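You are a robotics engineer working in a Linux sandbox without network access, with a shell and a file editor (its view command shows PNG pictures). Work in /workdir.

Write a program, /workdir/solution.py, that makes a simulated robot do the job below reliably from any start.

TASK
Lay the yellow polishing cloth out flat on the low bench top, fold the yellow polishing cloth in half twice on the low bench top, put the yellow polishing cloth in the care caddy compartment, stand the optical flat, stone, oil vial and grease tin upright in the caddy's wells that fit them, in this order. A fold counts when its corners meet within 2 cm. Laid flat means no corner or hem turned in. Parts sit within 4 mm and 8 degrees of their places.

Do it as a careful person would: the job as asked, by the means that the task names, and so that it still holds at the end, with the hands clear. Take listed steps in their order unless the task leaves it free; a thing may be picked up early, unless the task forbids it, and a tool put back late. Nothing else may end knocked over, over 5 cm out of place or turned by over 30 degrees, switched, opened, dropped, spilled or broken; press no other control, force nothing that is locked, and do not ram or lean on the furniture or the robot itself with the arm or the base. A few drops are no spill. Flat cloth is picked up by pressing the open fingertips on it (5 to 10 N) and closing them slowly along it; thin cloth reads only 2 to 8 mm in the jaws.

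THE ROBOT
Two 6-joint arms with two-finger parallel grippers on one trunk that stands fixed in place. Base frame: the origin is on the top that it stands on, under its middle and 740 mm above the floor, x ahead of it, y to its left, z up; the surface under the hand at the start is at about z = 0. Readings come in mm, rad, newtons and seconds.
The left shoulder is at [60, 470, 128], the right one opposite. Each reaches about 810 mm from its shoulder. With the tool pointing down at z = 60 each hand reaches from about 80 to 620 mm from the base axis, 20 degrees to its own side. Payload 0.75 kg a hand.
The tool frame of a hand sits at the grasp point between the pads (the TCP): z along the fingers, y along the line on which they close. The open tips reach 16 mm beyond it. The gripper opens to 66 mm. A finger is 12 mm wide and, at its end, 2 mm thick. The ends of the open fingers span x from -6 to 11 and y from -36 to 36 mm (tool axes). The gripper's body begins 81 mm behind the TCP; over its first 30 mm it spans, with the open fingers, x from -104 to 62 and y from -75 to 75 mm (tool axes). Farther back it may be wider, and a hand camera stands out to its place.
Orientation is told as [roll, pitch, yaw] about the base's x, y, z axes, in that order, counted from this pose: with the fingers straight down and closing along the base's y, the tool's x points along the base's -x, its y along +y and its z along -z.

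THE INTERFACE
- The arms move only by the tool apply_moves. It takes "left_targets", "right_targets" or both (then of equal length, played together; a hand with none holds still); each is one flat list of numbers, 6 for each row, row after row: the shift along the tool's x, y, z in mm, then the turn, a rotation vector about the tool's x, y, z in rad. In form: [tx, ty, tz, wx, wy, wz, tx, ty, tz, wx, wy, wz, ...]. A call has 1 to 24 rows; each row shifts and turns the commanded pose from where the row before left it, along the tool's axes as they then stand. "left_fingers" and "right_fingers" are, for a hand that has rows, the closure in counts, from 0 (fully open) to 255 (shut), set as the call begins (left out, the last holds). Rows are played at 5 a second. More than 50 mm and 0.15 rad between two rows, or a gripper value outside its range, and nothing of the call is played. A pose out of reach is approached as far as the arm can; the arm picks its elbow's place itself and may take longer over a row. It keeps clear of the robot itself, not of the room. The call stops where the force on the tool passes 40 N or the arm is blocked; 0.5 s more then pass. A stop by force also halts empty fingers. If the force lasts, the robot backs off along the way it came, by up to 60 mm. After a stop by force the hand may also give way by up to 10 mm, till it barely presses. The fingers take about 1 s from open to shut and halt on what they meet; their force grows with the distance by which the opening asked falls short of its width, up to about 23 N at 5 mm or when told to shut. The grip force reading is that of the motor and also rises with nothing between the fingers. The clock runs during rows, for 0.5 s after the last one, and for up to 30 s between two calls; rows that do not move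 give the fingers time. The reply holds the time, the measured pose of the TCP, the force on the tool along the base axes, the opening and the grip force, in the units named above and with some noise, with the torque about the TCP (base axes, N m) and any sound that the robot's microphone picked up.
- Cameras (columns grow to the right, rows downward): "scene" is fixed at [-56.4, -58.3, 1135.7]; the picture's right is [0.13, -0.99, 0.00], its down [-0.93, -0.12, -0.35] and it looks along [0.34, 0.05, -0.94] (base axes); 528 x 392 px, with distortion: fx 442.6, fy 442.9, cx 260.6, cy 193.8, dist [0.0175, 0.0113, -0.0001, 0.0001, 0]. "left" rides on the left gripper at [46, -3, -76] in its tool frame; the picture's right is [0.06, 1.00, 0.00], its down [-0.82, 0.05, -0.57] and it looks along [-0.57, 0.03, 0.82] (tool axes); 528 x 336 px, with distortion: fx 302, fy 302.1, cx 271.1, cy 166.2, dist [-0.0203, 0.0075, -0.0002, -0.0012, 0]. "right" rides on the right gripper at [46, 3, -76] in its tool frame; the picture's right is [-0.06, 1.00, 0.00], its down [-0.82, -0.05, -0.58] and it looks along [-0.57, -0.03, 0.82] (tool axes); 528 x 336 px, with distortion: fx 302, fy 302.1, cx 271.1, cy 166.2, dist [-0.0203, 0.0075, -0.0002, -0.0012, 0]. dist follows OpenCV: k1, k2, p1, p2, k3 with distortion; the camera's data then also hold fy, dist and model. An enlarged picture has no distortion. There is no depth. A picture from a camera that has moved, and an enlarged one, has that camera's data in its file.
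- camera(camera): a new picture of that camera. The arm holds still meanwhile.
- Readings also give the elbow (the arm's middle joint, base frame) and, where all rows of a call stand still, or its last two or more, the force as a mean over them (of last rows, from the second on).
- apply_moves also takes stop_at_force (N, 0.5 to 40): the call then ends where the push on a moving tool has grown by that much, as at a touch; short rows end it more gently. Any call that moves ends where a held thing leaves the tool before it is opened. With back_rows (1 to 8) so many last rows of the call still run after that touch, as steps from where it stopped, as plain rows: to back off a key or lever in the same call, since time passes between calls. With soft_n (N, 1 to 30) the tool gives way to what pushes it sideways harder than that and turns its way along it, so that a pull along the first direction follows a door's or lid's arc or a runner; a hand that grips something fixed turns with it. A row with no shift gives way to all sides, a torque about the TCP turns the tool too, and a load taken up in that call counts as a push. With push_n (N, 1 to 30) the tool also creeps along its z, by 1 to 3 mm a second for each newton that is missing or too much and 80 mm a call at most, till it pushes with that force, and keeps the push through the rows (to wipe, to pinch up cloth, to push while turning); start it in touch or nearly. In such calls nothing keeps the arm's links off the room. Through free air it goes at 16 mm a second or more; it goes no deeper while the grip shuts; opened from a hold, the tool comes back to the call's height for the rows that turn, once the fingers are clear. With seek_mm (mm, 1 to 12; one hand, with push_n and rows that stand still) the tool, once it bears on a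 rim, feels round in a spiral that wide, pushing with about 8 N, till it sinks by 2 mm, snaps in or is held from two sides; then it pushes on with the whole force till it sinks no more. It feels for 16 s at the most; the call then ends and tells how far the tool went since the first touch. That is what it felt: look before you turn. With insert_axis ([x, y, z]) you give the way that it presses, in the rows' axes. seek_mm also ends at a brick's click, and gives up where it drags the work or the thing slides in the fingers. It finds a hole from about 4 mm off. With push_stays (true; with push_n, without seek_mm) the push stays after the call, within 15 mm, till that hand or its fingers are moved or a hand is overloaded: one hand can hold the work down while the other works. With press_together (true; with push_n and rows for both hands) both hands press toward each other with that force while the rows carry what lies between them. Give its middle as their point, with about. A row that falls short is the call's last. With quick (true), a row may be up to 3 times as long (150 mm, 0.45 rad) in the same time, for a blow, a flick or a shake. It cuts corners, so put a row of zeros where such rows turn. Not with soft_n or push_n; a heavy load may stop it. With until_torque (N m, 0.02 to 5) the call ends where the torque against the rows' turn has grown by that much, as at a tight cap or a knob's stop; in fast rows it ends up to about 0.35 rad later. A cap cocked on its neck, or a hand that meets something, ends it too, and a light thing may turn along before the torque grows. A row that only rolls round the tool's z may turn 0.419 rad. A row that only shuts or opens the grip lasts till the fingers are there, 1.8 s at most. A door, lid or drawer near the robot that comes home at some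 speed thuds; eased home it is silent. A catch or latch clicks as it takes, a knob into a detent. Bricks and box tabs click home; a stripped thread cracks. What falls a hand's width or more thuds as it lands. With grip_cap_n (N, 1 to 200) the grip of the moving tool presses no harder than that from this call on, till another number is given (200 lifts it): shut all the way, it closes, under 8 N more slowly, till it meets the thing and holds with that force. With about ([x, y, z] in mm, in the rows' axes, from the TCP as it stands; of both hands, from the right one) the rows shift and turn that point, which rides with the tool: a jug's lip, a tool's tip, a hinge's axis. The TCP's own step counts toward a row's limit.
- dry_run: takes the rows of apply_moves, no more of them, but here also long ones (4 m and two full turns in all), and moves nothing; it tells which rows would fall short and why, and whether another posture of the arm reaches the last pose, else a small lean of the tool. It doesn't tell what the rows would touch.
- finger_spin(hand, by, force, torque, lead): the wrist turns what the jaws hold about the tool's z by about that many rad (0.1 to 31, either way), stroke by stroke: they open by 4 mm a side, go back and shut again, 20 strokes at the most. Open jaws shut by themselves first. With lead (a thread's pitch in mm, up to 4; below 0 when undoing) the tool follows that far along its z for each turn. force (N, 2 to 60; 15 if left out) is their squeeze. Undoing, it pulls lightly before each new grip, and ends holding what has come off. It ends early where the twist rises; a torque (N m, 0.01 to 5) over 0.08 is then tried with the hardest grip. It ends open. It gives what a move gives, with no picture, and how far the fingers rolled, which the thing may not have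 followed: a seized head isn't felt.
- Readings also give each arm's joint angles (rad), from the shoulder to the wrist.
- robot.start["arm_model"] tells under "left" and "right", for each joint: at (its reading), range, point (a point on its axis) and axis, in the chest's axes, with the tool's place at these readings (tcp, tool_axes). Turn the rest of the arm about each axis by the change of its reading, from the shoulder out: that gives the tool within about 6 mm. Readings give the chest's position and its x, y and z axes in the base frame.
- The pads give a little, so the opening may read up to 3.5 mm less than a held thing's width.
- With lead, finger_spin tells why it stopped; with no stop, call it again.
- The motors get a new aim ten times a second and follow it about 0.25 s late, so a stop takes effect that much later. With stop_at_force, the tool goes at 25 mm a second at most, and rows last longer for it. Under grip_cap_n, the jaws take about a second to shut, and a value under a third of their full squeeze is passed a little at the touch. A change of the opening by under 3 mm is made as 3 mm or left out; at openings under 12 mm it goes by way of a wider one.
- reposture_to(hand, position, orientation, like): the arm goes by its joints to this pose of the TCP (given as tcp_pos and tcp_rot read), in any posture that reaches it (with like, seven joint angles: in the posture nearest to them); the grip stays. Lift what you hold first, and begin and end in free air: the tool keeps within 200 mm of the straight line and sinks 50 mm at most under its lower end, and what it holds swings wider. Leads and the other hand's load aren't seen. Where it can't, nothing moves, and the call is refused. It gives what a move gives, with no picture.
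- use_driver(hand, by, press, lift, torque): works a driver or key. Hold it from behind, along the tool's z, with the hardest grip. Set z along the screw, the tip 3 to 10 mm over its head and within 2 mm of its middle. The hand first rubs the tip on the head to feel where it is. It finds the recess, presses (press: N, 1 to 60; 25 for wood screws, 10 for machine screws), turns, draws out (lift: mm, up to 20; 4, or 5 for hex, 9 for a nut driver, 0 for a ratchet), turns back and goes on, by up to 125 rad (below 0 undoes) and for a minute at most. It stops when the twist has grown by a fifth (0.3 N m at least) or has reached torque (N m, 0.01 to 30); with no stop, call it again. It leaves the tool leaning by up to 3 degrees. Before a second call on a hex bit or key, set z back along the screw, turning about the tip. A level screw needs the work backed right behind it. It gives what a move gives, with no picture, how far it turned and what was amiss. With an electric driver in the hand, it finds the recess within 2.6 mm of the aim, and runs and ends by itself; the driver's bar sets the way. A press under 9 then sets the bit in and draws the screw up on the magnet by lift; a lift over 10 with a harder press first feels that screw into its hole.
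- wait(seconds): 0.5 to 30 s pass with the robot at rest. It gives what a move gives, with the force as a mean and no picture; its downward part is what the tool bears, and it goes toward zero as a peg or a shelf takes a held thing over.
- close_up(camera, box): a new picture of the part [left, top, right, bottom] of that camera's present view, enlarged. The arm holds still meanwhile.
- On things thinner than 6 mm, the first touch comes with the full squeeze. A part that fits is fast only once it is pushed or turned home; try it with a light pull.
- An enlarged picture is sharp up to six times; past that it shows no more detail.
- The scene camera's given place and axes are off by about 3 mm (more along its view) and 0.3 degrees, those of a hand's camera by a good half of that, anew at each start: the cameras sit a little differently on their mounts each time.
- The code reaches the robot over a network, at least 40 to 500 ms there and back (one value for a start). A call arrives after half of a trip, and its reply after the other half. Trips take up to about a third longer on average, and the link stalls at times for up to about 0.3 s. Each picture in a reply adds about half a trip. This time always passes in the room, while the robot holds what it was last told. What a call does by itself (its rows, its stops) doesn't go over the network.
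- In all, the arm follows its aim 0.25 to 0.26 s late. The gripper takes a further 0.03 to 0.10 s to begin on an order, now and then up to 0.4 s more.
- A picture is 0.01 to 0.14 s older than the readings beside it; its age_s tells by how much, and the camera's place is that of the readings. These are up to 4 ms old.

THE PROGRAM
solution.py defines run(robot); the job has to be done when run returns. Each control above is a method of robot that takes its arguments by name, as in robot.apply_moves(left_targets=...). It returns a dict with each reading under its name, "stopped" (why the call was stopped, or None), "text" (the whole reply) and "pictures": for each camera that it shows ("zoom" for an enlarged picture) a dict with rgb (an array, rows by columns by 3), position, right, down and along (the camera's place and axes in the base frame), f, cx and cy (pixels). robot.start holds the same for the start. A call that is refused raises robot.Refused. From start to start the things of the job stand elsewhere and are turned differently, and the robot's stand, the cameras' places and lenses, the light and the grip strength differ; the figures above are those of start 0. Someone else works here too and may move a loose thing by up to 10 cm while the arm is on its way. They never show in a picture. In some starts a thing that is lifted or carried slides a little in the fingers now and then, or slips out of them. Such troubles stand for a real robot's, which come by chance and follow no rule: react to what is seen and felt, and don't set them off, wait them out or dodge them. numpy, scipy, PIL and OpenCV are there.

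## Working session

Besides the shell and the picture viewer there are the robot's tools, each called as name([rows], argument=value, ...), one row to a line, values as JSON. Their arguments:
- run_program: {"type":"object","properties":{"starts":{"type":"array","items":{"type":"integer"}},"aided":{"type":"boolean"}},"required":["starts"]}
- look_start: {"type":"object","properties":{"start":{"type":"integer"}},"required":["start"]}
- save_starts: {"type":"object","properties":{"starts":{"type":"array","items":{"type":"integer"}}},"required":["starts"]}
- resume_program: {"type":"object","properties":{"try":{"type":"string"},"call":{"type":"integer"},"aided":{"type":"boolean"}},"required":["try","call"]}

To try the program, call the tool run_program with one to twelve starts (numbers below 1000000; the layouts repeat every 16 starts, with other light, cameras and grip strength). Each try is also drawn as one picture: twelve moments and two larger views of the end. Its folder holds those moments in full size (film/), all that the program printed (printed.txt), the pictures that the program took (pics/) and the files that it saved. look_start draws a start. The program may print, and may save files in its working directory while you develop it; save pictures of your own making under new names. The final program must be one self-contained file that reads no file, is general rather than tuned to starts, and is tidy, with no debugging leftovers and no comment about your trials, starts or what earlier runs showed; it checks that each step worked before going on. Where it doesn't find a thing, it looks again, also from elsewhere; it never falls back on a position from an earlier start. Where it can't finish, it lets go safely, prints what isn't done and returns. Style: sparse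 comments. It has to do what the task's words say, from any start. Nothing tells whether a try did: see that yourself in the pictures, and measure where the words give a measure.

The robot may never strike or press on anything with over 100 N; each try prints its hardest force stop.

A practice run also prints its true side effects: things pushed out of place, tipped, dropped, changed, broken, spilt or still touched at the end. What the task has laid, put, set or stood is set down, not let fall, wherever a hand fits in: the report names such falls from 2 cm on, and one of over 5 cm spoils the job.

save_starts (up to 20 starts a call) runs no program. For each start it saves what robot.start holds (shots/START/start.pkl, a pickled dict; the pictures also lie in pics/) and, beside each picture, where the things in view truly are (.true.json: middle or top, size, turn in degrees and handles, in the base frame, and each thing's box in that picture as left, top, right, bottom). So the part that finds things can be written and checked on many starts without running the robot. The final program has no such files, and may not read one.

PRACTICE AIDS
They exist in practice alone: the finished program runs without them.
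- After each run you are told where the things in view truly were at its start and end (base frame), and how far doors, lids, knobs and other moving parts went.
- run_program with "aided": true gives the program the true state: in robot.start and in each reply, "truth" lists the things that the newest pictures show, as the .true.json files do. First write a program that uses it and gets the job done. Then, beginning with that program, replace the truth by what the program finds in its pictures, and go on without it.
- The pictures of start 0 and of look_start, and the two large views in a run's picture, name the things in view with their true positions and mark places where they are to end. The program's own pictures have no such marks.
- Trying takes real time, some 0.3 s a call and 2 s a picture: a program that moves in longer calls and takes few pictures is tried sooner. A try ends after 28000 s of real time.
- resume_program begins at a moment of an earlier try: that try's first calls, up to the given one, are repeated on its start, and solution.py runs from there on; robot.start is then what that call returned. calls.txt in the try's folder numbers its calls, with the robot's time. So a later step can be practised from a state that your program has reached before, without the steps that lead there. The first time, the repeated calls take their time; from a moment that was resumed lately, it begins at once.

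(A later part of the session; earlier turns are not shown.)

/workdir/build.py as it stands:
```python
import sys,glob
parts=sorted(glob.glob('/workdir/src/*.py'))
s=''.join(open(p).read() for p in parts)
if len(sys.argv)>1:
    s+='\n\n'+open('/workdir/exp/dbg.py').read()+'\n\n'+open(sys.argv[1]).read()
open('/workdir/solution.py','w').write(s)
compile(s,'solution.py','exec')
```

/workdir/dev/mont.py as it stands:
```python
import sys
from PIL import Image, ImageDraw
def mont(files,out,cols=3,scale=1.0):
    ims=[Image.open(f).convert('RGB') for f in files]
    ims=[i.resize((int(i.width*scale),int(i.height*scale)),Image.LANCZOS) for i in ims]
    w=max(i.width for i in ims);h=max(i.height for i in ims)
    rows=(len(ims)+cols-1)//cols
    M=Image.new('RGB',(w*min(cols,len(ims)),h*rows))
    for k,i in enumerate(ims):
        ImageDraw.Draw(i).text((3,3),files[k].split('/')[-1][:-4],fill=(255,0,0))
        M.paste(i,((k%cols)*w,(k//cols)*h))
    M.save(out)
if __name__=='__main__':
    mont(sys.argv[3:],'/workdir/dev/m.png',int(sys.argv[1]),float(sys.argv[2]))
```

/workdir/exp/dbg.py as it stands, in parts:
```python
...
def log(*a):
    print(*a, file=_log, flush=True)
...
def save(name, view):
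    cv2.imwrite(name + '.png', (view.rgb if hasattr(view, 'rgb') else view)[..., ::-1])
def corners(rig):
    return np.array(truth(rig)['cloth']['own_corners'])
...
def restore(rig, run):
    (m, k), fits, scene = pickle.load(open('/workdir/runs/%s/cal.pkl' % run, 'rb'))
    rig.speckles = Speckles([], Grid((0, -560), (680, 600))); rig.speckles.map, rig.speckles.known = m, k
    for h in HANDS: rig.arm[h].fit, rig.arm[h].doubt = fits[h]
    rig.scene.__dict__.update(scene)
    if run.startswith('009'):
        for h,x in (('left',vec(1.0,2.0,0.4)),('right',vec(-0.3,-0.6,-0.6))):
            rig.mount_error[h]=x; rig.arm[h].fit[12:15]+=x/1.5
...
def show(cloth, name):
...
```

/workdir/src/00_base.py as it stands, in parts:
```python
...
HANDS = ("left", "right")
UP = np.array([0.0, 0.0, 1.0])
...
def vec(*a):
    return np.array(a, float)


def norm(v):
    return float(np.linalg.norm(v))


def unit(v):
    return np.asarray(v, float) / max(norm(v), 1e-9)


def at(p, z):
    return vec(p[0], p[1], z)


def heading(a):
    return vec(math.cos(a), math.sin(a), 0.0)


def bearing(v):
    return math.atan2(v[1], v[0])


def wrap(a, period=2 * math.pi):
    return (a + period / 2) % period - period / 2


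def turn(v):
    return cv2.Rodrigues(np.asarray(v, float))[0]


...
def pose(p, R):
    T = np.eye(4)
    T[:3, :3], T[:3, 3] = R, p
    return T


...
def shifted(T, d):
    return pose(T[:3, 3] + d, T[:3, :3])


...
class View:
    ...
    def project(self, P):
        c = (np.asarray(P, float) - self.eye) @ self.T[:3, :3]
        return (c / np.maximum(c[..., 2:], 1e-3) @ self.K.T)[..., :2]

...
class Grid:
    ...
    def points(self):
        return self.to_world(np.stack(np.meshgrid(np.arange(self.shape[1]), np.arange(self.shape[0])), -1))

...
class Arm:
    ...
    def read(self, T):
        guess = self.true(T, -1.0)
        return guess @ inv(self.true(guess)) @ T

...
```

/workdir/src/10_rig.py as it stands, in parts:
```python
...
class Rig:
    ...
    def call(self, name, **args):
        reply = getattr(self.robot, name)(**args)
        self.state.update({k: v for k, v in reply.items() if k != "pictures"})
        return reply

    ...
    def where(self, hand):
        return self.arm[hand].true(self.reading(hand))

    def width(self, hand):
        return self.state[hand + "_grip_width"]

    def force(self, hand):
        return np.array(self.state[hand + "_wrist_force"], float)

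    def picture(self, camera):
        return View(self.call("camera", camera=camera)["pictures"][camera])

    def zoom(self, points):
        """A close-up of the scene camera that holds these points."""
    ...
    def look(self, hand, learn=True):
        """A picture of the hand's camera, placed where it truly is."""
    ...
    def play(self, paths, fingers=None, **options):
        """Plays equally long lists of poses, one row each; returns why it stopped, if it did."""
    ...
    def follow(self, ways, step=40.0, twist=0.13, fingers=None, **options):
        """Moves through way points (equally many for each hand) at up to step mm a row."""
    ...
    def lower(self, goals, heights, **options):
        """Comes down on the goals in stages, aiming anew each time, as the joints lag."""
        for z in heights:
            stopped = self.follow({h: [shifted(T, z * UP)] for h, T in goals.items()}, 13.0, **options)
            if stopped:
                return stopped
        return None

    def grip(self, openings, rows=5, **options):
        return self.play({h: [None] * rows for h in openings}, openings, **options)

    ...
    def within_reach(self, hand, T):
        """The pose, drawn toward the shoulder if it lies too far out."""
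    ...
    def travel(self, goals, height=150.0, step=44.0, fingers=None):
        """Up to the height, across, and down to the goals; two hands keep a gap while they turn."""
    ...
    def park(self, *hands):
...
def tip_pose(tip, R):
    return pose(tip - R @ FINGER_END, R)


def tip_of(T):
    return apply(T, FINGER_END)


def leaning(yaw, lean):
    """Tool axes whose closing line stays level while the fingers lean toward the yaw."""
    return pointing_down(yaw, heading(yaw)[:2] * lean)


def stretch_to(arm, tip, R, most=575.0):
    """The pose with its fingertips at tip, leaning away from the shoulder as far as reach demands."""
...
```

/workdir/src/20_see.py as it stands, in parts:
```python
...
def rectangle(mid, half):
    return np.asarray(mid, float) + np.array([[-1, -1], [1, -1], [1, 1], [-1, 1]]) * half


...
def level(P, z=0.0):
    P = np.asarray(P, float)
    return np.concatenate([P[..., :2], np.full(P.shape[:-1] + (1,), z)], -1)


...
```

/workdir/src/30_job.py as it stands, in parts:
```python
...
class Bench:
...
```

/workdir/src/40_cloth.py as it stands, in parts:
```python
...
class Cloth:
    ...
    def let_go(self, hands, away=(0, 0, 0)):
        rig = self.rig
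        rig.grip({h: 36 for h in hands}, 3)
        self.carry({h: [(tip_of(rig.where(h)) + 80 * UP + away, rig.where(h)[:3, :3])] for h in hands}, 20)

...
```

View /workdir/dev/m.png

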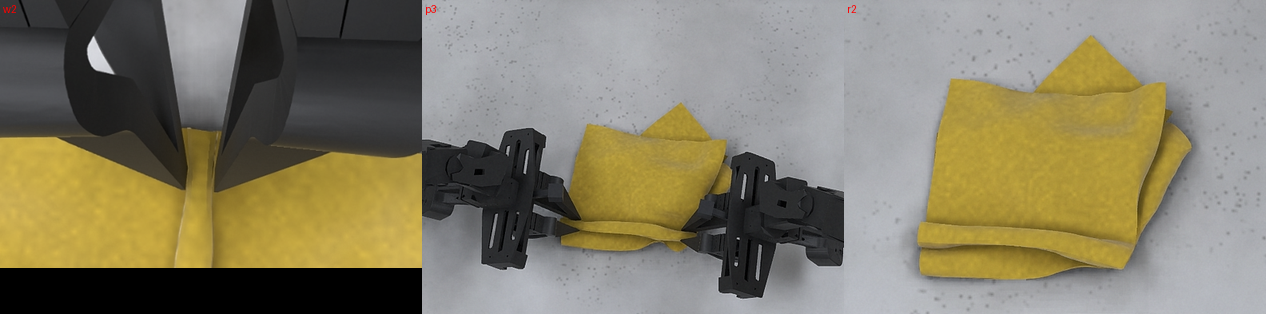

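```bash
cd /workdir && cat > exp/e29.py <<'E'
def run(robot):
    rig=Rig(robot); restore(rig,'009_start0')
    h='right'
    V=eval(open('/workdir/exp/var.txt').read())
    rig.picture('scene'); C=corners(rig); x=V['x']
    y=min(np.interp(x,C[[1,0],0],C[[1,0],1]),np.interp(x,C[[2,3],0],C[[2,3],1]))-2
    T=tip_pose(vec(x,y-V['inset'],0),leaning(-math.pi/2+V['yaw'],0))
    rig.travel({h: shifted(T, 50 * UP)}, 100, fingers={h: V['open']})
    rig.travel({'left':pose(vec(x+20,y+85,36),leaning(-math.pi/2-0.2,0.6))},60,fingers={'left':66})
    rig.lower({h:T},(20,8))
    rig.play({h:[None]*8},push_n=V['push']); f=rig.force(h)[2]
    ims=[]
    def snap(z):
        v=rig.picture('left'); u=v.project(vec(x,y,z))
        b=[int(np.clip(u[0]-66,0,396)),int(np.clip(u[1]-42,0,252))]
        im=rig.call('close_up',camera='left',box=b+[b[0]+132,b[1]+84])['pictures']['zoom']['rgb'][::-1,::-1].copy()
        cv2.putText(im,'%.1f'%rig.width(h),(5,20),0,0.6,(255,0,0),2); ims.append(im)
        rig.picture('scene'); log(rig.width(h),(corners(rig)-C).astype(int)[:,0],tip_of(rig.where(h))-tip_of(T))
    for o in V['steps']:
        rig.grip({h:o},4,push_n=V['push']); snap(12)
    for z in (16,30,60):
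        rig.follow({h:[shifted(T,z*UP)]},10); snap(12+z*0.6)
    for k,im in enumerate(ims): save('s%d'%k,im)
E
echo "dict(x=300,inset=12,open=56,push=7,yaw=0,steps=(26,14,0))" > exp/var.txt; python3 build.py exp/e29.py
```

```text
(no output)
```

resume_program(try="015_start0", call=207, aided=true)

```text
start 0: the program ran to its end; ended at 508 s after 35 calls; force stops 0; side effects: ck cloth is still touched; picture: runs/036_start0/film.png
truly, at the start (base frame, mm): yellow polishing cloth middle [420.0, 336.0, 20.0], its own corners [[476.0, 338.0, 1.0], [420.0, 444.0, 16.0], [404.0, 343.0, 84.0], [357.0, 239.0, 1.0]], 24% lying open; low bench top top [230.0, -200.0, 0.0], turned 90.0 degrees; care caddy compartment top [417.0, -125.0, 5.0], turned 161.0 degrees; wooden care caddy middle [405.0, -158.0, 11.0], turned 161.0 degrees; round optical flat middle [302.0, 496.0, 34.0], turned -50.0 degrees; red deburring stone middle [232.0, 338.0, 35.0], turned 44.0 degrees; small oil vial middle [245.0, 252.0, 54.0], turned 174.0 degrees; small grease tin middle [267.0, 402.0, 36.0], turned 88.0 degrees; grey care kit board middle [266.0, 375.0, 9.0], turned 88.0 degrees
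truly, at the end (base frame, mm): yellow polishing cloth middle [333.0, 0.0, 10.0], its own corners [[482.0, 78.0, 3.0], [203.0, 82.0, 1.0], [227.0, 95.0, 1.0], [458.0, 84.0, 1.0]], 46% lying open; low bench top top [230.0, -200.0, 0.0], turned 90.0 degrees; care caddy compartment top [417.0, -425.0, 5.0], turned 161.0 degrees; wooden care caddy middle [405.0, -458.0, 11.0], turned 161.0 degrees; round optical flat middle [302.0, 496.0, 34.0], turned -50.0 degrees; red deburring stone middle [232.0, 338.0, 35.0], turned 44.0 degrees; small oil vial middle [245.0, 252.0, 54.0], turned 174.0 degrees; small grease tin middle [267.0, 402.0, 36.0], turned 88.0 degrees; grey care kit board middle [266.0, 375.0, 9.0], turned 88.0 degrees
```

```bash
cd /workdir && cut -c1-260 runs/036_start0/log.txt; cd runs/036_start0; python3 ../../dev/mont.py 3 0.9 s?.png
```

```text
25.2 [-18  18  18 -18] [-1.   3.9  1.9]
12.2 [-19  23  24 -20] [-2.4  4.4  1.8]
2.4 [-19  26  34 -19] [-0.5  3.9  1.9]
2.4 [-20  21  32 -23] [-2.7 -3.3  5.8]
2.4 [-19  21  33 -23] [-0.7 -1.6 21.8]
2.4 [-19  21  50 -31] [ 0.9 -1.5 50.6]
```

View /workdir/dev/m.png

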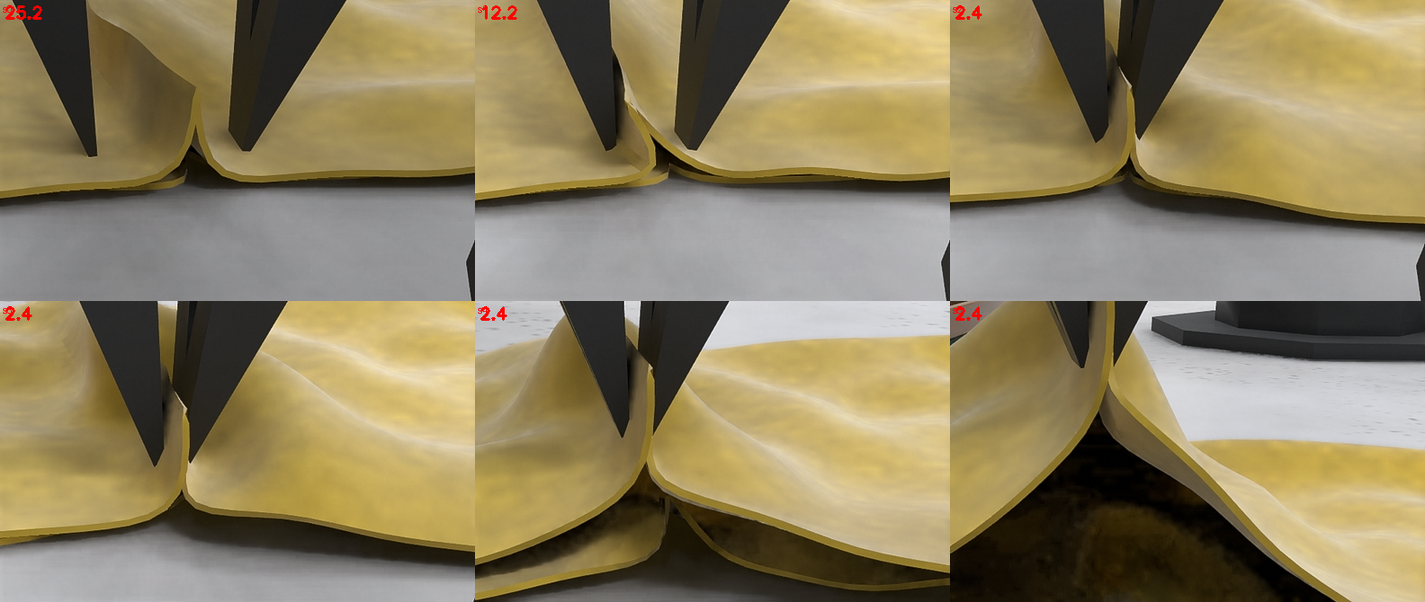

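```bash
cd /workdir && echo "dict(x=300,inset=30,open=56,push=7,yaw=0,steps=(26,14,0))" > exp/var.txt
```

```text
(no output)
```

resume_program(try="015_start0", call=207, aided=true)

```text
start 0: the program ran to its end; ended at 508 s after 35 calls; force stops 0; side effects: ck cloth is still touched; picture: runs/037_start0/film.png
truly, at the start (base frame, mm): yellow polishing cloth middle [420.0, 336.0, 20.0], its own corners [[476.0, 338.0, 1.0], [420.0, 444.0, 16.0], [404.0, 343.0, 84.0], [357.0, 239.0, 1.0]], 24% lying open; low bench top top [230.0, -200.0, 0.0], turned 90.0 degrees; care caddy compartment top [417.0, -125.0, 5.0], turned 161.0 degrees; wooden care caddy middle [405.0, -158.0, 11.0], turned 161.0 degrees; round optical flat middle [302.0, 496.0, 34.0], turned -50.0 degrees; red deburring stone middle [232.0, 338.0, 35.0], turned 44.0 degrees; small oil vial middle [245.0, 252.0, 54.0], turned 174.0 degrees; small grease tin middle [267.0, 402.0, 36.0], turned 88.0 degrees; grey care kit board middle [266.0, 375.0, 9.0], turned 88.0 degrees
truly, at the end (base frame, mm): yellow polishing cloth middle [332.0, 10.0, 17.0], its own corners [[455.0, 97.0, 3.0], [266.0, 99.0, 2.0], [264.0, 102.0, 3.0], [445.0, 99.0, 2.0]], 41% lying open; low bench top top [230.0, -200.0, 0.0], turned 90.0 degrees; care caddy compartment top [417.0, -425.0, 5.0], turned 161.0 degrees; wooden care caddy middle [405.0, -458.0, 11.0], turned 161.0 degrees; round optical flat middle [302.0, 496.0, 34.0], turned -50.0 degrees; red deburring stone middle [232.0, 338.0, 35.0], turned 44.0 degrees; small oil vial middle [245.0, 252.0, 54.0], turned 174.0 degrees; small grease tin middle [267.0, 402.0, 36.0], turned 88.0 degrees; grey care kit board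 middle [266.0, 375.0, 9.0], turned 88.0 degrees
```

```bash
cd /workdir && cut -c1-260 runs/037_start0/log.txt; cd runs/037_start0; python3 ../../dev/mont.py 3 0.9 s?.png
```

```text
24.6 [-19  22  23 -19] [0.5 2.1 1.4]
13.6 [-21  29  30 -22] [-0.6  2.8  1.5]
3.4 [-30  38  39 -29] [1.2 6.7 1.4]
3.4 [-38  35  37 -36] [-4.  -3.7  5.8]
3.4 [-37  38  40 -36] [-1.6 -2.2 18. ]
3.4 [-46  84  87 -44] [ 1.7 -0.3 57.6]
```

View /workdir/dev/m.png

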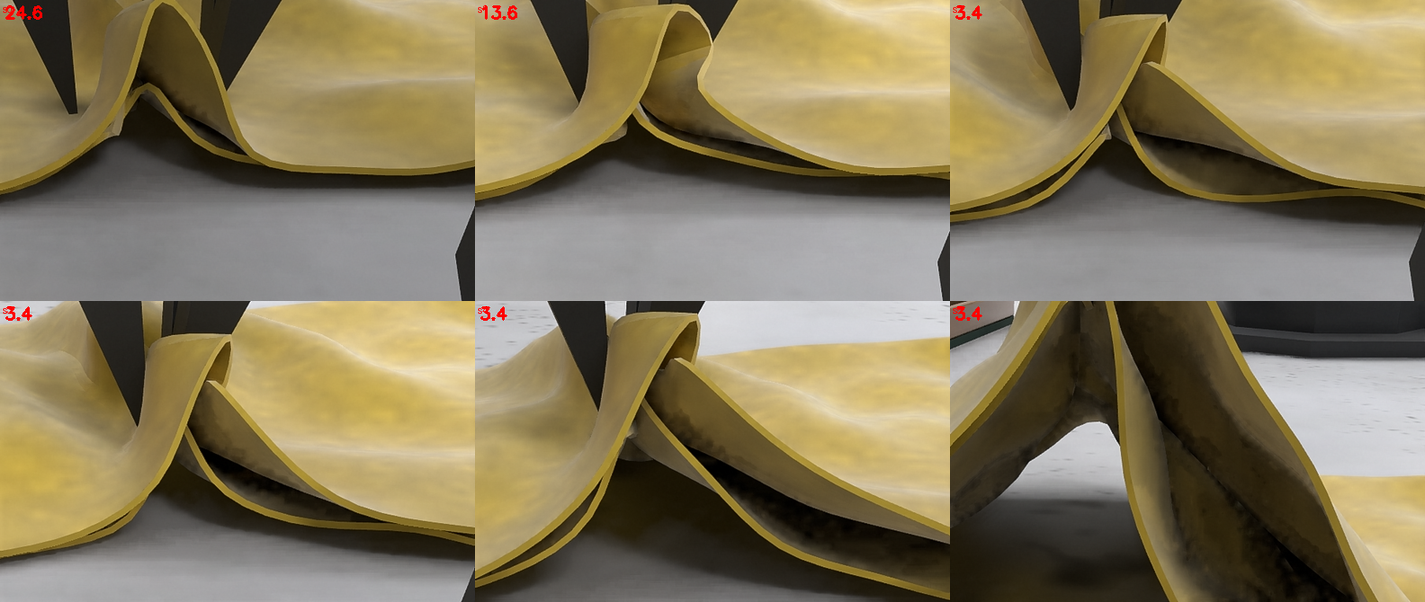

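```bash
cd /workdir
cat >> exp/dbg.py <<'E'
def variant():
    L=eval(open('/workdir/exp/var.txt').read())
    if isinstance(L,dict): return L
    k=int(open('/workdir/exp/count.txt').read()); open('/workdir/exp/count.txt','w').write(str(k+1))
    V={**L[0],**L[k%len(L)]}; log(V); return V
def rect(cloth,name):
    sh=cloth.look(); show(cloth,name)
    r=cv2.minAreaRect(sh.points.astype(np.float32)); log('rect',np.r_[r[0],r[1],r[2]]); return r
def st(rig,name):
    rig.picture('scene'); log('  ',name,corners(rig).astype(int).tolist(),[rig.width(h) for h in HANDS],[tip_of(rig.where(h)) for h in HANDS])
E
cat > exp/e30.py <<'E'
def corner_pose(tip,yaw,k):
    return tip_pose(tip+5*abs(math.sin(k))*UP,leaning(yaw,k))
def run(robot):
    rig=Rig(robot); restore(rig,'009_start0')
    bench=Bench(rig); cloth=Cloth(bench,170)
    V=variant()
    try:
        (cx,cy),(w,h),ang=rect(cloth,'c1'); P=cloth.outline.points
        along=wrap(math.radians(ang+(90 if w>h else 0))-math.pi/2,math.pi)+math.pi/2; u=heading(along); v=heading(along-math.pi/2); mid=vec(cx,cy,0)+V['b2']*v
        Q=(level(P)-mid)@np.c_[v,u]; Q=Q[abs(Q[:,0])<25]; hi,lo=np.median(Q[Q[:,1]>0,1]),np.median(Q[Q[:,1]<0,1])
        yaws={'left':along,'right':along+math.pi}
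        tips={'left':mid+u*(hi-V['hem']),'right':mid+u*(lo+V['fold'])}
        goals={h:corner_pose(tips[h],yaws[h],-V['lean']) for h in HANDS}
        rig.travel({h: shifted(T, 45 * UP) for h, T in goals.items()}, 100, fingers={h: V['open'] for h in goals})
        rig.lower(goals,(20,8))
        rig.play({h:[None]*8 for h in HANDS},push_n=V['push'])
        rig.grip({h:0 for h in HANDS},6,push_n=V['push']); st(rig,'shut')
        def go(places,step=15): rig.follow({h:[tip_pose(tips[h]+s*v+z*UP,turn(u*k)@T[:3,:3]) for s,z,k in places] for h,T in goals.items()},step)
        go([(0,60,0),(0,170,0),(70,170,0)]); st(rig,'hanging')
        K=-V['K']
        go([(70,135,0),(-45,38,K),(-95,14,K)]); st(rig,'laid'); save('p3',rig.zoom(level(mid[:2]+rectangle((0,0),170))))
        rig.grip({h:26 for h in HANDS},3)
        go([(-95-50*V['K']-10,14+40,K),(-130,110,K/2)])
        rect(cloth,'c2'); save('r2',cloth.view)
    except Failed as e: log('FAILED',e)
E
echo "[dict(b2=7,hem=30,fold=14,push=7,open=56,lean=0.18,K=0),dict(b2=10,K=0.5),dict(b2=4,K=0.5,open=66)]" > exp/var.txt; echo 0 > exp/count.txt; python3 build.py exp/e30.py
```

```text
(no output)
```

resume_program(try="015_start0", call=207, aided=true)

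```text
start 0: the program ran to its end; ended at 508 s after 21 calls; force stops 0; side effects: none; picture: runs/038_start0/film.png
truly, at the start (base frame, mm): yellow polishing cloth middle [420.0, 336.0, 20.0], its own corners [[476.0, 338.0, 1.0], [420.0, 444.0, 16.0], [404.0, 343.0, 84.0], [357.0, 239.0, 1.0]], 24% lying open; low bench top top [230.0, -200.0, 0.0], turned 90.0 degrees; care caddy compartment top [417.0, -125.0, 5.0], turned 161.0 degrees; wooden care caddy middle [405.0, -158.0, 11.0], turned 161.0 degrees; round optical flat middle [302.0, 496.0, 34.0], turned -50.0 degrees; red deburring stone middle [232.0, 338.0, 35.0], turned 44.0 degrees; small oil vial middle [245.0, 252.0, 54.0], turned 174.0 degrees; small grease tin middle [267.0, 402.0, 36.0], turned 88.0 degrees; grey care kit board middle [266.0, 375.0, 9.0], turned 88.0 degrees
truly, at the end (base frame, mm): yellow polishing cloth middle [308.0, -11.0, 8.0], its own corners [[401.0, 53.0, 1.0], [367.0, 57.0, 1.0], [364.0, 64.0, 2.0], [373.0, 45.0, 5.0]], 26% lying open; low bench top top [230.0, -200.0, 0.0], turned 90.0 degrees; care caddy compartment top [417.0, -425.0, 5.0], turned 161.0 degrees; wooden care caddy middle [405.0, -458.0, 11.0], turned 161.0 degrees; round optical flat middle [302.0, 496.0, 34.0], turned -50.0 degrees; red deburring stone middle [232.0, 338.0, 35.0], turned 44.0 degrees; small oil vial middle [245.0, 252.0, 54.0], turned 174.0 degrees; small grease tin middle [267.0, 402.0, 36.0], turned 88.0 degrees; grey care kit board middle [266.0, 375.0, 9.0], turned 88.0 degrees
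```

resume_program(try="015_start0", call=207, aided=true)

```text
start 0: the program ran to its end; ended at 510 s after 22 calls; force stops 0; side effects: none; picture: runs/039_start0/film.png
truly, at the start (base frame, mm): yellow polishing cloth middle [420.0, 336.0, 20.0], its own corners [[476.0, 338.0, 1.0], [420.0, 444.0, 16.0], [404.0, 343.0, 84.0], [357.0, 239.0, 1.0]], 24% lying open; low bench top top [230.0, -200.0, 0.0], turned 90.0 degrees; care caddy compartment top [417.0, -125.0, 5.0], turned 161.0 degrees; wooden care caddy middle [405.0, -158.0, 11.0], turned 161.0 degrees; round optical flat middle [302.0, 496.0, 34.0], turned -50.0 degrees; red deburring stone middle [232.0, 338.0, 35.0], turned 44.0 degrees; small oil vial middle [245.0, 252.0, 54.0], turned 174.0 degrees; small grease tin middle [267.0, 402.0, 36.0], turned 88.0 degrees; grey care kit board middle [266.0, 375.0, 9.0], turned 88.0 degrees
truly, at the end (base frame, mm): yellow polishing cloth middle [368.0, -35.0, 15.0], its own corners [[485.0, -54.0, 3.0], [359.0, -16.0, 1.0], [378.0, 38.0, 8.0], [431.0, 54.0, 1.0]], 27% lying open; low bench top top [230.0, -200.0, 0.0], turned 90.0 degrees; care caddy compartment top [417.0, -425.0, 5.0], turned 161.0 degrees; wooden care caddy middle [405.0, -458.0, 11.0], turned 161.0 degrees; round optical flat middle [302.0, 496.0, 34.0], turned -50.0 degrees; red deburring stone middle [232.0, 338.0, 35.0], turned 44.0 degrees; small oil vial middle [245.0, 252.0, 54.0], turned 174.0 degrees; small grease tin middle [267.0, 402.0, 36.0], turned 88.0 degrees; grey care kit board middle [266.0, 375.0, 9.0], turned 88.0 degrees
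```

resume_program(try="015_start0", call=207, aided=true)

```text
start 0: the program ran to its end; ended at 507 s after 22 calls; force stops 0; side effects: none; picture: runs/040_start0/film.png
truly, at the start (base frame, mm): yellow polishing cloth middle [420.0, 336.0, 20.0], its own corners [[476.0, 338.0, 1.0], [420.0, 444.0, 16.0], [404.0, 343.0, 84.0], [357.0, 239.0, 1.0]], 24% lying open; low bench top top [230.0, -200.0, 0.0], turned 90.0 degrees; care caddy compartment top [417.0, -125.0, 5.0], turned 161.0 degrees; wooden care caddy middle [405.0, -158.0, 11.0], turned 161.0 degrees; round optical flat middle [302.0, 496.0, 34.0], turned -50.0 degrees; red deburring stone middle [232.0, 338.0, 35.0], turned 44.0 degrees; small oil vial middle [245.0, 252.0, 54.0], turned 174.0 degrees; small grease tin middle [267.0, 402.0, 36.0], turned 88.0 degrees; grey care kit board middle [266.0, 375.0, 9.0], turned 88.0 degrees
truly, at the end (base frame, mm): yellow polishing cloth middle [351.0, -24.0, 15.0], its own corners [[461.0, -19.0, 3.0], [347.0, -15.0, 1.0], [405.0, 28.0, 15.0], [401.0, 43.0, 1.0]], 27% lying open; low bench top top [230.0, -200.0, 0.0], turned 90.0 degrees; care caddy compartment top [417.0, -425.0, 5.0], turned 161.0 degrees; wooden care caddy middle [405.0, -458.0, 11.0], turned 161.0 degrees; round optical flat middle [302.0, 496.0, 34.0], turned -50.0 degrees; red deburring stone middle [232.0, 338.0, 35.0], turned 44.0 degrees; small oil vial middle [245.0, 252.0, 54.0], turned 174.0 degrees; small grease tin middle [267.0, 402.0, 36.0], turned 88.0 degrees; grey care kit board middle [266.0, 375.0, 9.0], turned 88.0 degrees
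```

```bash
cd /workdir/runs && for r in 038 039 040; do grep -v '^c1\|^rect' ${r}_start0/log.txt | cut -c1-220; done; python3 ../dev/mont.py 3 0.8 0{38,39,40}_start0/p3.png 0{38,39,40}_start0/r2.png
```

```text
{'b2': 7, 'hem': 30, 'fold': 14, 'push': 7, 'open': 56, 'lean': 0.18, 'K': 0}
   shut [[479, 57, 3], [204, 54, 1], [200, 56, 2], [465, 60, 3]] [8.6, 8.8] [array([344. ,  24.8,   1.7]), array([347.9, -78.9,   2.3])]
   hanging [[424, 57, 18], [407, 63, 18], [406, 65, 22], [425, 45, 46]] [3.4, 8.0] [array([410.8,  28.8, 160.2]), array([408.7, -78.5, 160. ])]
   laid [[397, 55, 2], [364, 57, 1], [360, 65, 3], [368, 42, 7]] [3.4, 8.4] [array([254.2,  28.4,   8.7]), array([256.5, -81.6,  10.9])]
c2 [[401, 53, 1], [367, 57, 1], [364, 64, 2], [373, 45, 5]] sides [34.2  7.7 21.2 29.4] 0.26 top 29.0
c2 area 24939 t 506.9 call 21
{'b2': 10, 'hem': 30, 'fold': 14, 'push': 7, 'open': 56, 'lean': 0.18, 'K': 0.5}
   shut [[471, 65, 3], [211, 62, 1], [209, 65, 3], [460, 68, 2]] [3.2, 3.8] [array([349.1,  23.9,   1.3]), array([351.2, -77.8,   2.3])]
   hanging [[466, -47, 3], [362, -17, 1], [413, 45, 8], [413, 50, 49]] [2.8, 3.6] [array([414.2,  29.5, 158.5]), array([414.8, -82.7, 158.9])]
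SHORT left [245.9  34.4  27.4] [307.5  36.3  49.8] call 13 []
SHORT right [246.8 -89.   27.4] [306.2 -88.2  49.6] call 13 []
   laid [[484, -54, 3], [359, -16, 1], [380, 38, 9], [427, 54, 1]] [2.8, 3.6] [array([314.2,  31.3,  35.9]), array([313.2, -83.1,  35.9])]
SHORT left [214.4  34.1 124.8] [303.7  36.5  52.8] call 17 []
SHORT right [215.3 -89.3 124.8] [300.9 -88.4  52.2] call 17 []
c2 [[485, -54, 3], [359, -16, 1], [378, 38, 8], [431, 54, 1]] sides [131.6  57.7  55.8 120.8] 0.27 top 47.0
c2 area 24496 t 509.2 call 22
{'b2': 4, 'hem': 30, 'fold': 14, 'push': 7, 'open': 66, 'lean': 0.18, 'K': 0.5}
   shut [[481, 50, 3], [204, 49, 1], [201, 50, 2], [466, 55, 3]] [10.0, 8.0] [array([343.1,  23.5,   1.1]), array([344.4, -77.8,   2.3])]
   hanging [[443, -14, 1], [365, -8, 1], [411, 56, 20], [411, 49, 35]] [9.4, 7.2] [array([408.1,  29.1, 159.4]), array([409.1, -83. , 159. ])]
SHORT left [239.9  34.   27.4] [303.2  35.7  51.3] call 13 []
SHORT right [240.8 -89.   27.4] [299.9 -86.8  52.4] call 13 []
   laid [[463, -20, 3], [347, -15, 2], [406, 28, 12], [401, 42, 1]] [2.4, 7.2] [array([309.8,  30.5,  37.4]), array([306.8, -81.7,  38.7])]
SHORT left [208.4  33.8 124.8] [298.4  34.9  54.4] call 17 []
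SHORT right [209.3 -89.3 124.8] [295.8 -88.2  53.1] call 17 []
c2 [[461, -19, 3], [347, -15, 1], [405, 28, 15], [401, 43, 1]] sides [114.1  73.5  20.9  86.3] 0.27 top 56.0
c2 area 25066 t 506.0 call 22
```

View /workdir/dev/m.png

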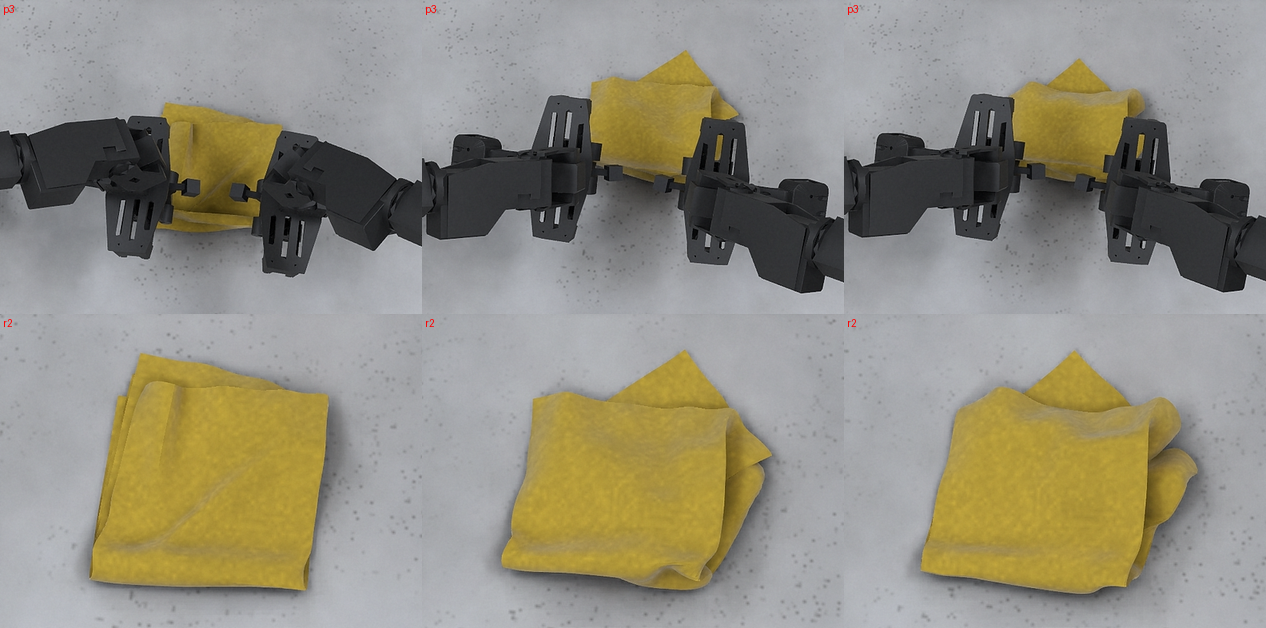

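```bash
cd /workdir
cat > exp/e31.py <<'E'
def strip(cloth):
    (cx,cy),(w,h),ang=rect(cloth,'c1'); P=cloth.outline.points
    along=wrap(math.radians(ang+(90 if w>h else 0))-math.pi/2,math.pi)+math.pi/2; u=heading(along); v=heading(along-math.pi/2); mid=vec(cx,cy,0)
    Q=(level(P)-mid)@np.c_[v,u]
    lo=np.median(Q[(abs(Q[:,0])<140)&(Q[:,1]<0),1]); E=Q[(Q[:,1]>lo+12)&(Q[:,1]<lo+45)]
    a,b=np.median(E[E[:,0]<0,0]),np.median(E[E[:,0]>0,0])
    return mid+u*lo+v*(a+b)/2,u,v,(b-a)/2
def run(robot):
    rig=Rig(robot); restore(rig,'009_start0')
    bench=Bench(rig); cloth=Cloth(bench,170)
    V=variant(); h='right'
    try:
        O,u,v,half=strip(cloth); e=v*V['side']; log('O',O,half)
        R0=half-V['inset']
        yaw0=bearing(e)+V['flip']*math.pi
        T=tip_pose(O+e*R0+u*V['across'],leaning(yaw0,0))
        rig.travel({h: shifted(T, 45 * UP)}, 100, fingers={h: V['open']})
        rig.lower({h:T},(20,8))
        rig.play({h:[None]*8},push_n=7)
        rig.grip({h:0},5,push_n=7); st(rig,'shut'); save('p0',rig.zoom(level(O[:2]+(0,70)+rectangle((0,0),190))))
        sg=np.cross(e,u)[2]; phi=V['phi']; n=4
        def P(t):
            r=R0-V['slack']*math.sin(min(t,math.pi-t,1)*math.pi/2)-V['short']*t/math.pi
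            p=O+r*(math.cos(t)*e+math.sin(t)*(math.cos(phi)*u+math.sin(phi)*UP))+UP*V['z']+u*(V['across']+(V['end']-V['across'])*t/math.pi)
            return stretch_to(rig.arm[h],p,leaning(yaw0+sg*t,0))
        rig.follow({h:[shifted(T,25*UP)]},12)
        for k in range(n):
            rig.follow({h:[P(t) for t in np.linspace(k,k+1,5)[1:]*math.pi/n]},15)
            st(rig,'arc'); save('p%d'%(k+1),rig.zoom(level(O[:2]+(0,70)+rectangle((0,0),190))))
        rig.grip({h:26},3)
        W=rig.where(h); rig.follow({h:[shifted(W,25*UP-12*u),shifted(W,90*UP-30*u)]},15)
        rect(cloth,'c2'); save('p5',rig.zoom(level(O[:2]+(0,70)+rectangle((0,0),190))))
    except Failed as e: log('FAILED',e)
E
echo "[dict(side=-1,flip=0,inset=14,across=12,open=40,phi=0.45,slack=10,short=5,z=14,end=8)]" > exp/var.txt; echo 0 > exp/count.txt; python3 build.py exp/e31.py
```

```text
(no output)
```

resume_program(try="015_start0", call=207, aided=true)

```text
start 0: the program ran to its end; ended at 515 s after 33 calls; force stops 0; side effects: none; picture: runs/041_start0/film.png
truly, at the start (base frame, mm): yellow polishing cloth middle [420.0, 336.0, 20.0], its own corners [[476.0, 338.0, 1.0], [420.0, 444.0, 16.0], [404.0, 343.0, 84.0], [357.0, 239.0, 1.0]], 24% lying open; low bench top top [230.0, -200.0, 0.0], turned 90.0 degrees; care caddy compartment top [417.0, -125.0, 5.0], turned 161.0 degrees; wooden care caddy middle [405.0, -158.0, 11.0], turned 161.0 degrees; round optical flat middle [302.0, 496.0, 34.0], turned -50.0 degrees; red deburring stone middle [232.0, 338.0, 35.0], turned 44.0 degrees; small oil vial middle [245.0, 252.0, 54.0], turned 174.0 degrees; small grease tin middle [267.0, 402.0, 36.0], turned 88.0 degrees; grey care kit board middle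 [266.0, 375.0, 9.0], turned 88.0 degrees
truly, at the end (base frame, mm): yellow polishing cloth middle [425.0, -25.0, 5.0], its own corners [[515.0, 41.0, 3.0], [481.0, 56.0, 2.0], [507.0, 38.0, 10.0], [504.0, 45.0, 2.0]], 27% lying open; low bench top top [230.0, -200.0, 0.0], turned 90.0 degrees; care caddy compartment top [417.0, -425.0, 5.0], turned 161.0 degrees; wooden care caddy middle [405.0, -458.0, 11.0], turned 161.0 degrees; round optical flat middle [302.0, 496.0, 34.0], turned -50.0 degrees; red deburring stone middle [232.0, 338.0, 35.0], turned 44.0 degrees; small oil vial middle [245.0, 252.0, 54.0], turned 174.0 degrees; small grease tin middle [267.0, 402.0, 36.0], turned 88.0 degrees; grey care kit board middle [266.0, 375.0, 9.0], turned 88.0 degrees
```

```bash
cd /workdir/runs && for r in 041; do grep -v '^c1\|^rect' ${r}_start0/log.txt | cut -c1-220; done; python3 ../dev/mont.py 3 0.8 041_start0/p?.png
```

```text
{'side': -1, 'flip': 0, 'inset': 14, 'across': 12, 'open': 40, 'phi': 0.45, 'slack': 10, 'short': 5, 'z': 14, 'end': 8}
O [339.7 -97.    0. ] 155.52760343720672
   shut [[499, 60, 3], [183, 51, 1], [178, 53, 2], [487, 64, 2]] [35.8, 2.4] [array([195.4, 718.6, 212. ]), array([199.8, -84.4,   1.4])]
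   arc [[497, 61, 3], [179, 47, 1], [174, 48, 2], [485, 64, 2]] [35.8, 2.4] [array([195.3, 718.4, 212.1]), array([245.6,  -2.5,  66.1])]
   arc [[497, 61, 3], [230, 74, 1], [270, 106, 6], [485, 64, 2]] [35.8, 2.4] [array([195.2, 718.4, 212.2]), array([338.8,  29.6,  69.8])]
   arc [[497, 61, 3], [364, 108, 1], [403, 107, 7], [485, 64, 2]] [35.8, 2.4] [array([195.1, 718.3, 212.3]), array([428.7,  -5.7,  53.2])]
   arc [[515, 41, 3], [479, 58, 1], [507, 38, 10], [504, 45, 2]] [35.8, 2.4] [array([195. , 718.2, 212.3]), array([478.1, -85.4,  16.7])]
c2 [[515, 41, 3], [481, 56, 2], [507, 38, 10], [504, 45, 2]] sides [37.2 32.6 11.  11.7] 0.27 top 27.0
c2 area 25680 t 513.8 call 32
```

View /workdir/dev/m.png

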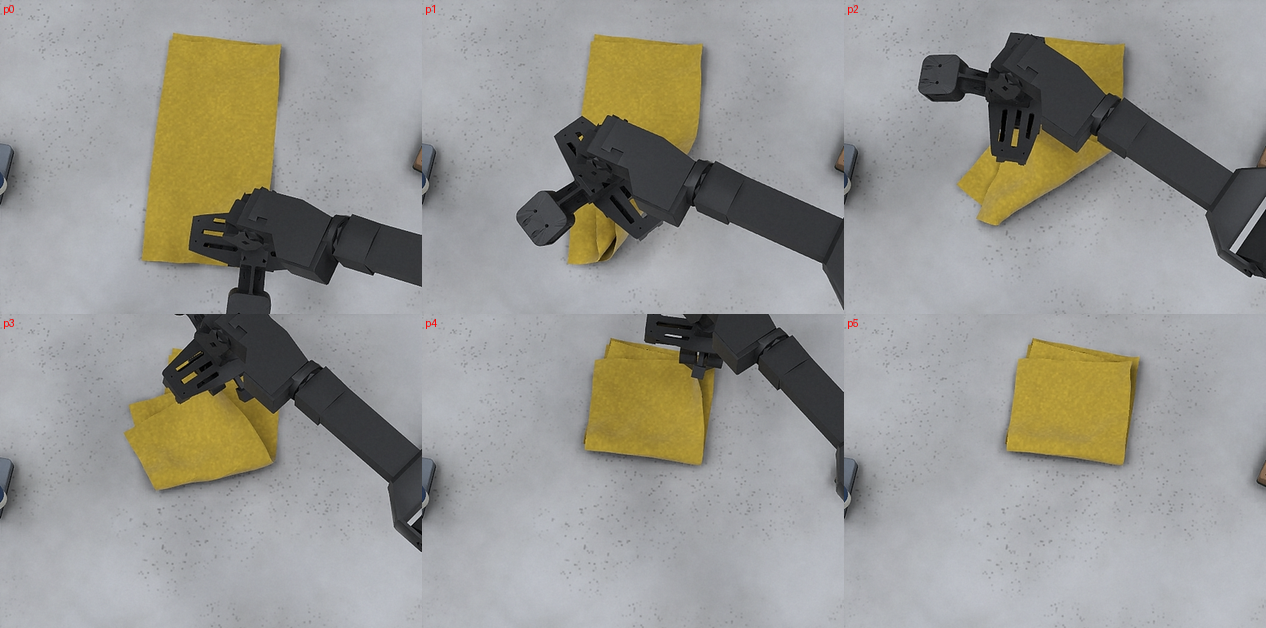

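```bash
cd /workdir
cat > exp/e32.py <<'E'
def quad(sh):
    return sorted([t['at'] for t in sh.tips()],key=lambda p:-p[0])
def run(robot):
    rig=Rig(robot); restore(rig,'009_start0')
    bench=Bench(rig); cloth=Cloth(bench,170)
    V=variant(); h='right'
    shot=lambda n:save(n,rig.zoom(level(vec(290,0)+rectangle((0,0),190))))
    try:
        sh=cloth.look(); P=quad(sh)
        a,b=sorted(P[:2],key=lambda p:-p[1]); c,d=sorted(P[-2:],key=lambda p:-p[1])
        l,r=(a+c)/2+(V['b1'],0),(b+d)/2+(V['b1'],0); u=unit(at(r-l,0)); l,r=at(l,0),at(r,0)
        goals={'left':tip_pose(l+14*u,leaning(bearing(-u),0)),'right':tip_pose(r-14*u,leaning(bearing(u)+V['flip']*math.pi,0))}
        rig.travel({h: shifted(T, 45 * UP) for h, T in goals.items()}, 100, fingers={h: 48 for h in goals})
        rig.lower(goals,(20,8))
        rig.play({h:[None]*8 for h in HANDS},push_n=7); rig.grip({h:0 for h in HANDS},6,push_n=7); st(rig,'shut')
        tips={h:tip_of(T) for h,T in goals.items()}; mid=sum(tips.values())/2; way=np.cross(u,UP)*np.sign(-np.cross(u,UP)[0])
        def go(places,step=15): rig.follow({h:[shifted(T,s*way+z*UP) for s,z in places] for h,T in goals.items()},step)
        end=mid[0]-V['x']
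        go([(0,60),(0,170),(end-175,170)],20); go([(end-175,150),(end-50,40),(end,V['z'])]); st(rig,'laid')
        cloth.let_go(['left'],way*15); rig.park('left'); st(rig,'left'); shot('p0')
        W=rig.where(h); A=tip_of(W); O=at(mid+end*way,0); e=unit(at(A-O,0)); R0=norm(at(A-O,0)); n=-way; yaw0=bearing(-W[:3,0]); sg=np.cross(e,n)[2]; phi=V['phi']; log('O',O,R0)
        def P(t):
            r=R0-V['slack']*math.sin(min(t,math.pi-t,1)*math.pi/2)-V['short']*t/math.pi
            p=O+r*(math.cos(t)*e+math.sin(t)*(math.cos(phi)*n+math.sin(phi)*UP))+UP*V['z']+n*V['end']*t/math.pi
            return stretch_to(rig.arm[h],p,leaning(yaw0+sg*t,0))
        for k in range(4):
            rig.follow({h:[P(t) for t in np.linspace(k,k+1,5)[1:]*math.pi/4]},15)
            st(rig,'arc'); shot('p%d'%(k+1))
        rig.grip({h:26},3)
        W=rig.where(h); rig.follow({h:[rig.within_reach(h,T) for T in (shifted(W,25*UP-12*n),shifted(W,70*UP-30*n))]},15)
        rect(cloth,'c2'); shot('p5')
    except Failed as e: log('FAILED',e)
E
echo "[dict(b1=9,x=190,flip=0,phi=0.6,slack=10,short=5,z=13,end=0)]" > exp/var.txt; echo 0 > exp/count.txt; python3 build.py exp/e32.py
```

```text
(no output)
```

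resume_program(try="013_start0", call=188, aided=true)

```text
start 0: the program ran to its end; ended at 480 s after 35 calls; force stops 0; side effects: none; picture: runs/042_start0/film.png
truly, at the start (base frame, mm): yellow polishing cloth middle [420.0, 336.0, 20.0], its own corners [[476.0, 338.0, 1.0], [420.0, 444.0, 16.0], [404.0, 343.0, 84.0], [357.0, 239.0, 1.0]], 24% lying open; low bench top top [230.0, -200.0, 0.0], turned 90.0 degrees; care caddy compartment top [417.0, -125.0, 5.0], turned 161.0 degrees; wooden care caddy middle [405.0, -158.0, 11.0], turned 161.0 degrees; round optical flat middle [302.0, 496.0, 34.0], turned -50.0 degrees; red deburring stone middle [232.0, 338.0, 35.0], turned 44.0 degrees; small oil vial middle [245.0, 252.0, 54.0], turned 174.0 degrees; small grease tin middle [267.0, 402.0, 36.0], turned 88.0 degrees; grey care kit board middle [266.0, 375.0, 9.0], turned 88.0 degrees
truly, at the end (base frame, mm): yellow polishing cloth middle [260.0, 83.0, 5.0], its own corners [[346.0, 144.0, 5.0], [326.0, 162.0, 1.0], [332.0, 164.0, 3.0], [340.0, 146.0, 5.0]], 26% lying open; low bench top top [230.0, -200.0, 0.0], turned 90.0 degrees; care caddy compartment top [417.0, -425.0, 5.0], turned 161.0 degrees; wooden care caddy middle [405.0, -458.0, 11.0], turned 161.0 degrees; round optical flat middle [302.0, 496.0, 34.0], turned -50.0 degrees; red deburring stone middle [232.0, 338.0, 35.0], turned 44.0 degrees; small oil vial middle [245.0, 252.0, 54.0], turned 174.0 degrees; small grease tin middle [267.0, 402.0, 36.0], turned 88.0 degrees; grey care kit board middle [266.0, 375.0, 9.0], turned 88.0 degrees
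```

```bash
cd /workdir/runs && for r in 042; do grep -v '^c1\|^rect' ${r}_start0/log.txt | cut -c1-220; done; python3 ../dev/mont.py 3 0.8 042_start0/p?.png
```

```text
{'b1': 9, 'x': 190, 'flip': 0, 'phi': 0.6, 'slack': 10, 'short': 5, 'z': 13, 'end': 0}
   shut [[213, -161, 1], [216, 158, 1], [490, 159, 1], [488, -152, 1]] [3.0, 3.6] [array([355.1, 135.8,  -0.3]), array([ 352.7, -140.8,    1.1])]
   laid [[329, -159, 2], [329, 159, 1], [335, 161, 3], [336, -151, 2]] [2.8, 3.0] [array([193.4, 140.5,  11.4]), array([ 193.7, -141.9,   10. ])]
   left [[329, -159, 2], [330, 159, 1], [335, 161, 3], [335, -151, 2]] [35.8, 3.0] [array([200.7, 719.3, 231.3]), array([ 193.3, -142.5,   10.4])]
O [190.   -0.6   0. ] 141.94959615370797
   arc [[328, -159, 2], [330, 159, 1], [335, 161, 3], [330, -151, 2]] [35.8, 2.4] [array([200.9, 719.8, 232.5]), array([263.9, -93.5,  69.3])]
   arc [[371, -72, 1], [330, 159, 1], [335, 161, 3], [366, -63, 1]] [35.8, 2.4] [array([201.2, 720.1, 233.4]), array([298.7,  -2.5,  86. ])]
   arc [[380, 53, 1], [330, 159, 1], [335, 161, 3], [374, 56, 1]] [35.8, 2.4] [array([201.2, 720.3, 233.7]), array([263.6,  87.1,  64.9])]
   arc [[346, 145, 5], [326, 162, 1], [332, 164, 3], [340, 146, 5]] [35.8, 2.4] [array([201.3, 720.4, 234.1]), array([207.2, 135.2,  28.2])]
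SHORT right [176.4 132.9 112.1] [206.3 132.5  41.9] call 33 []
SHORT right [ 204.1 -721.5  250. ] [ 388.3 -161.5   63.8] call 35 []
FAILED a hand did not get to its place
```

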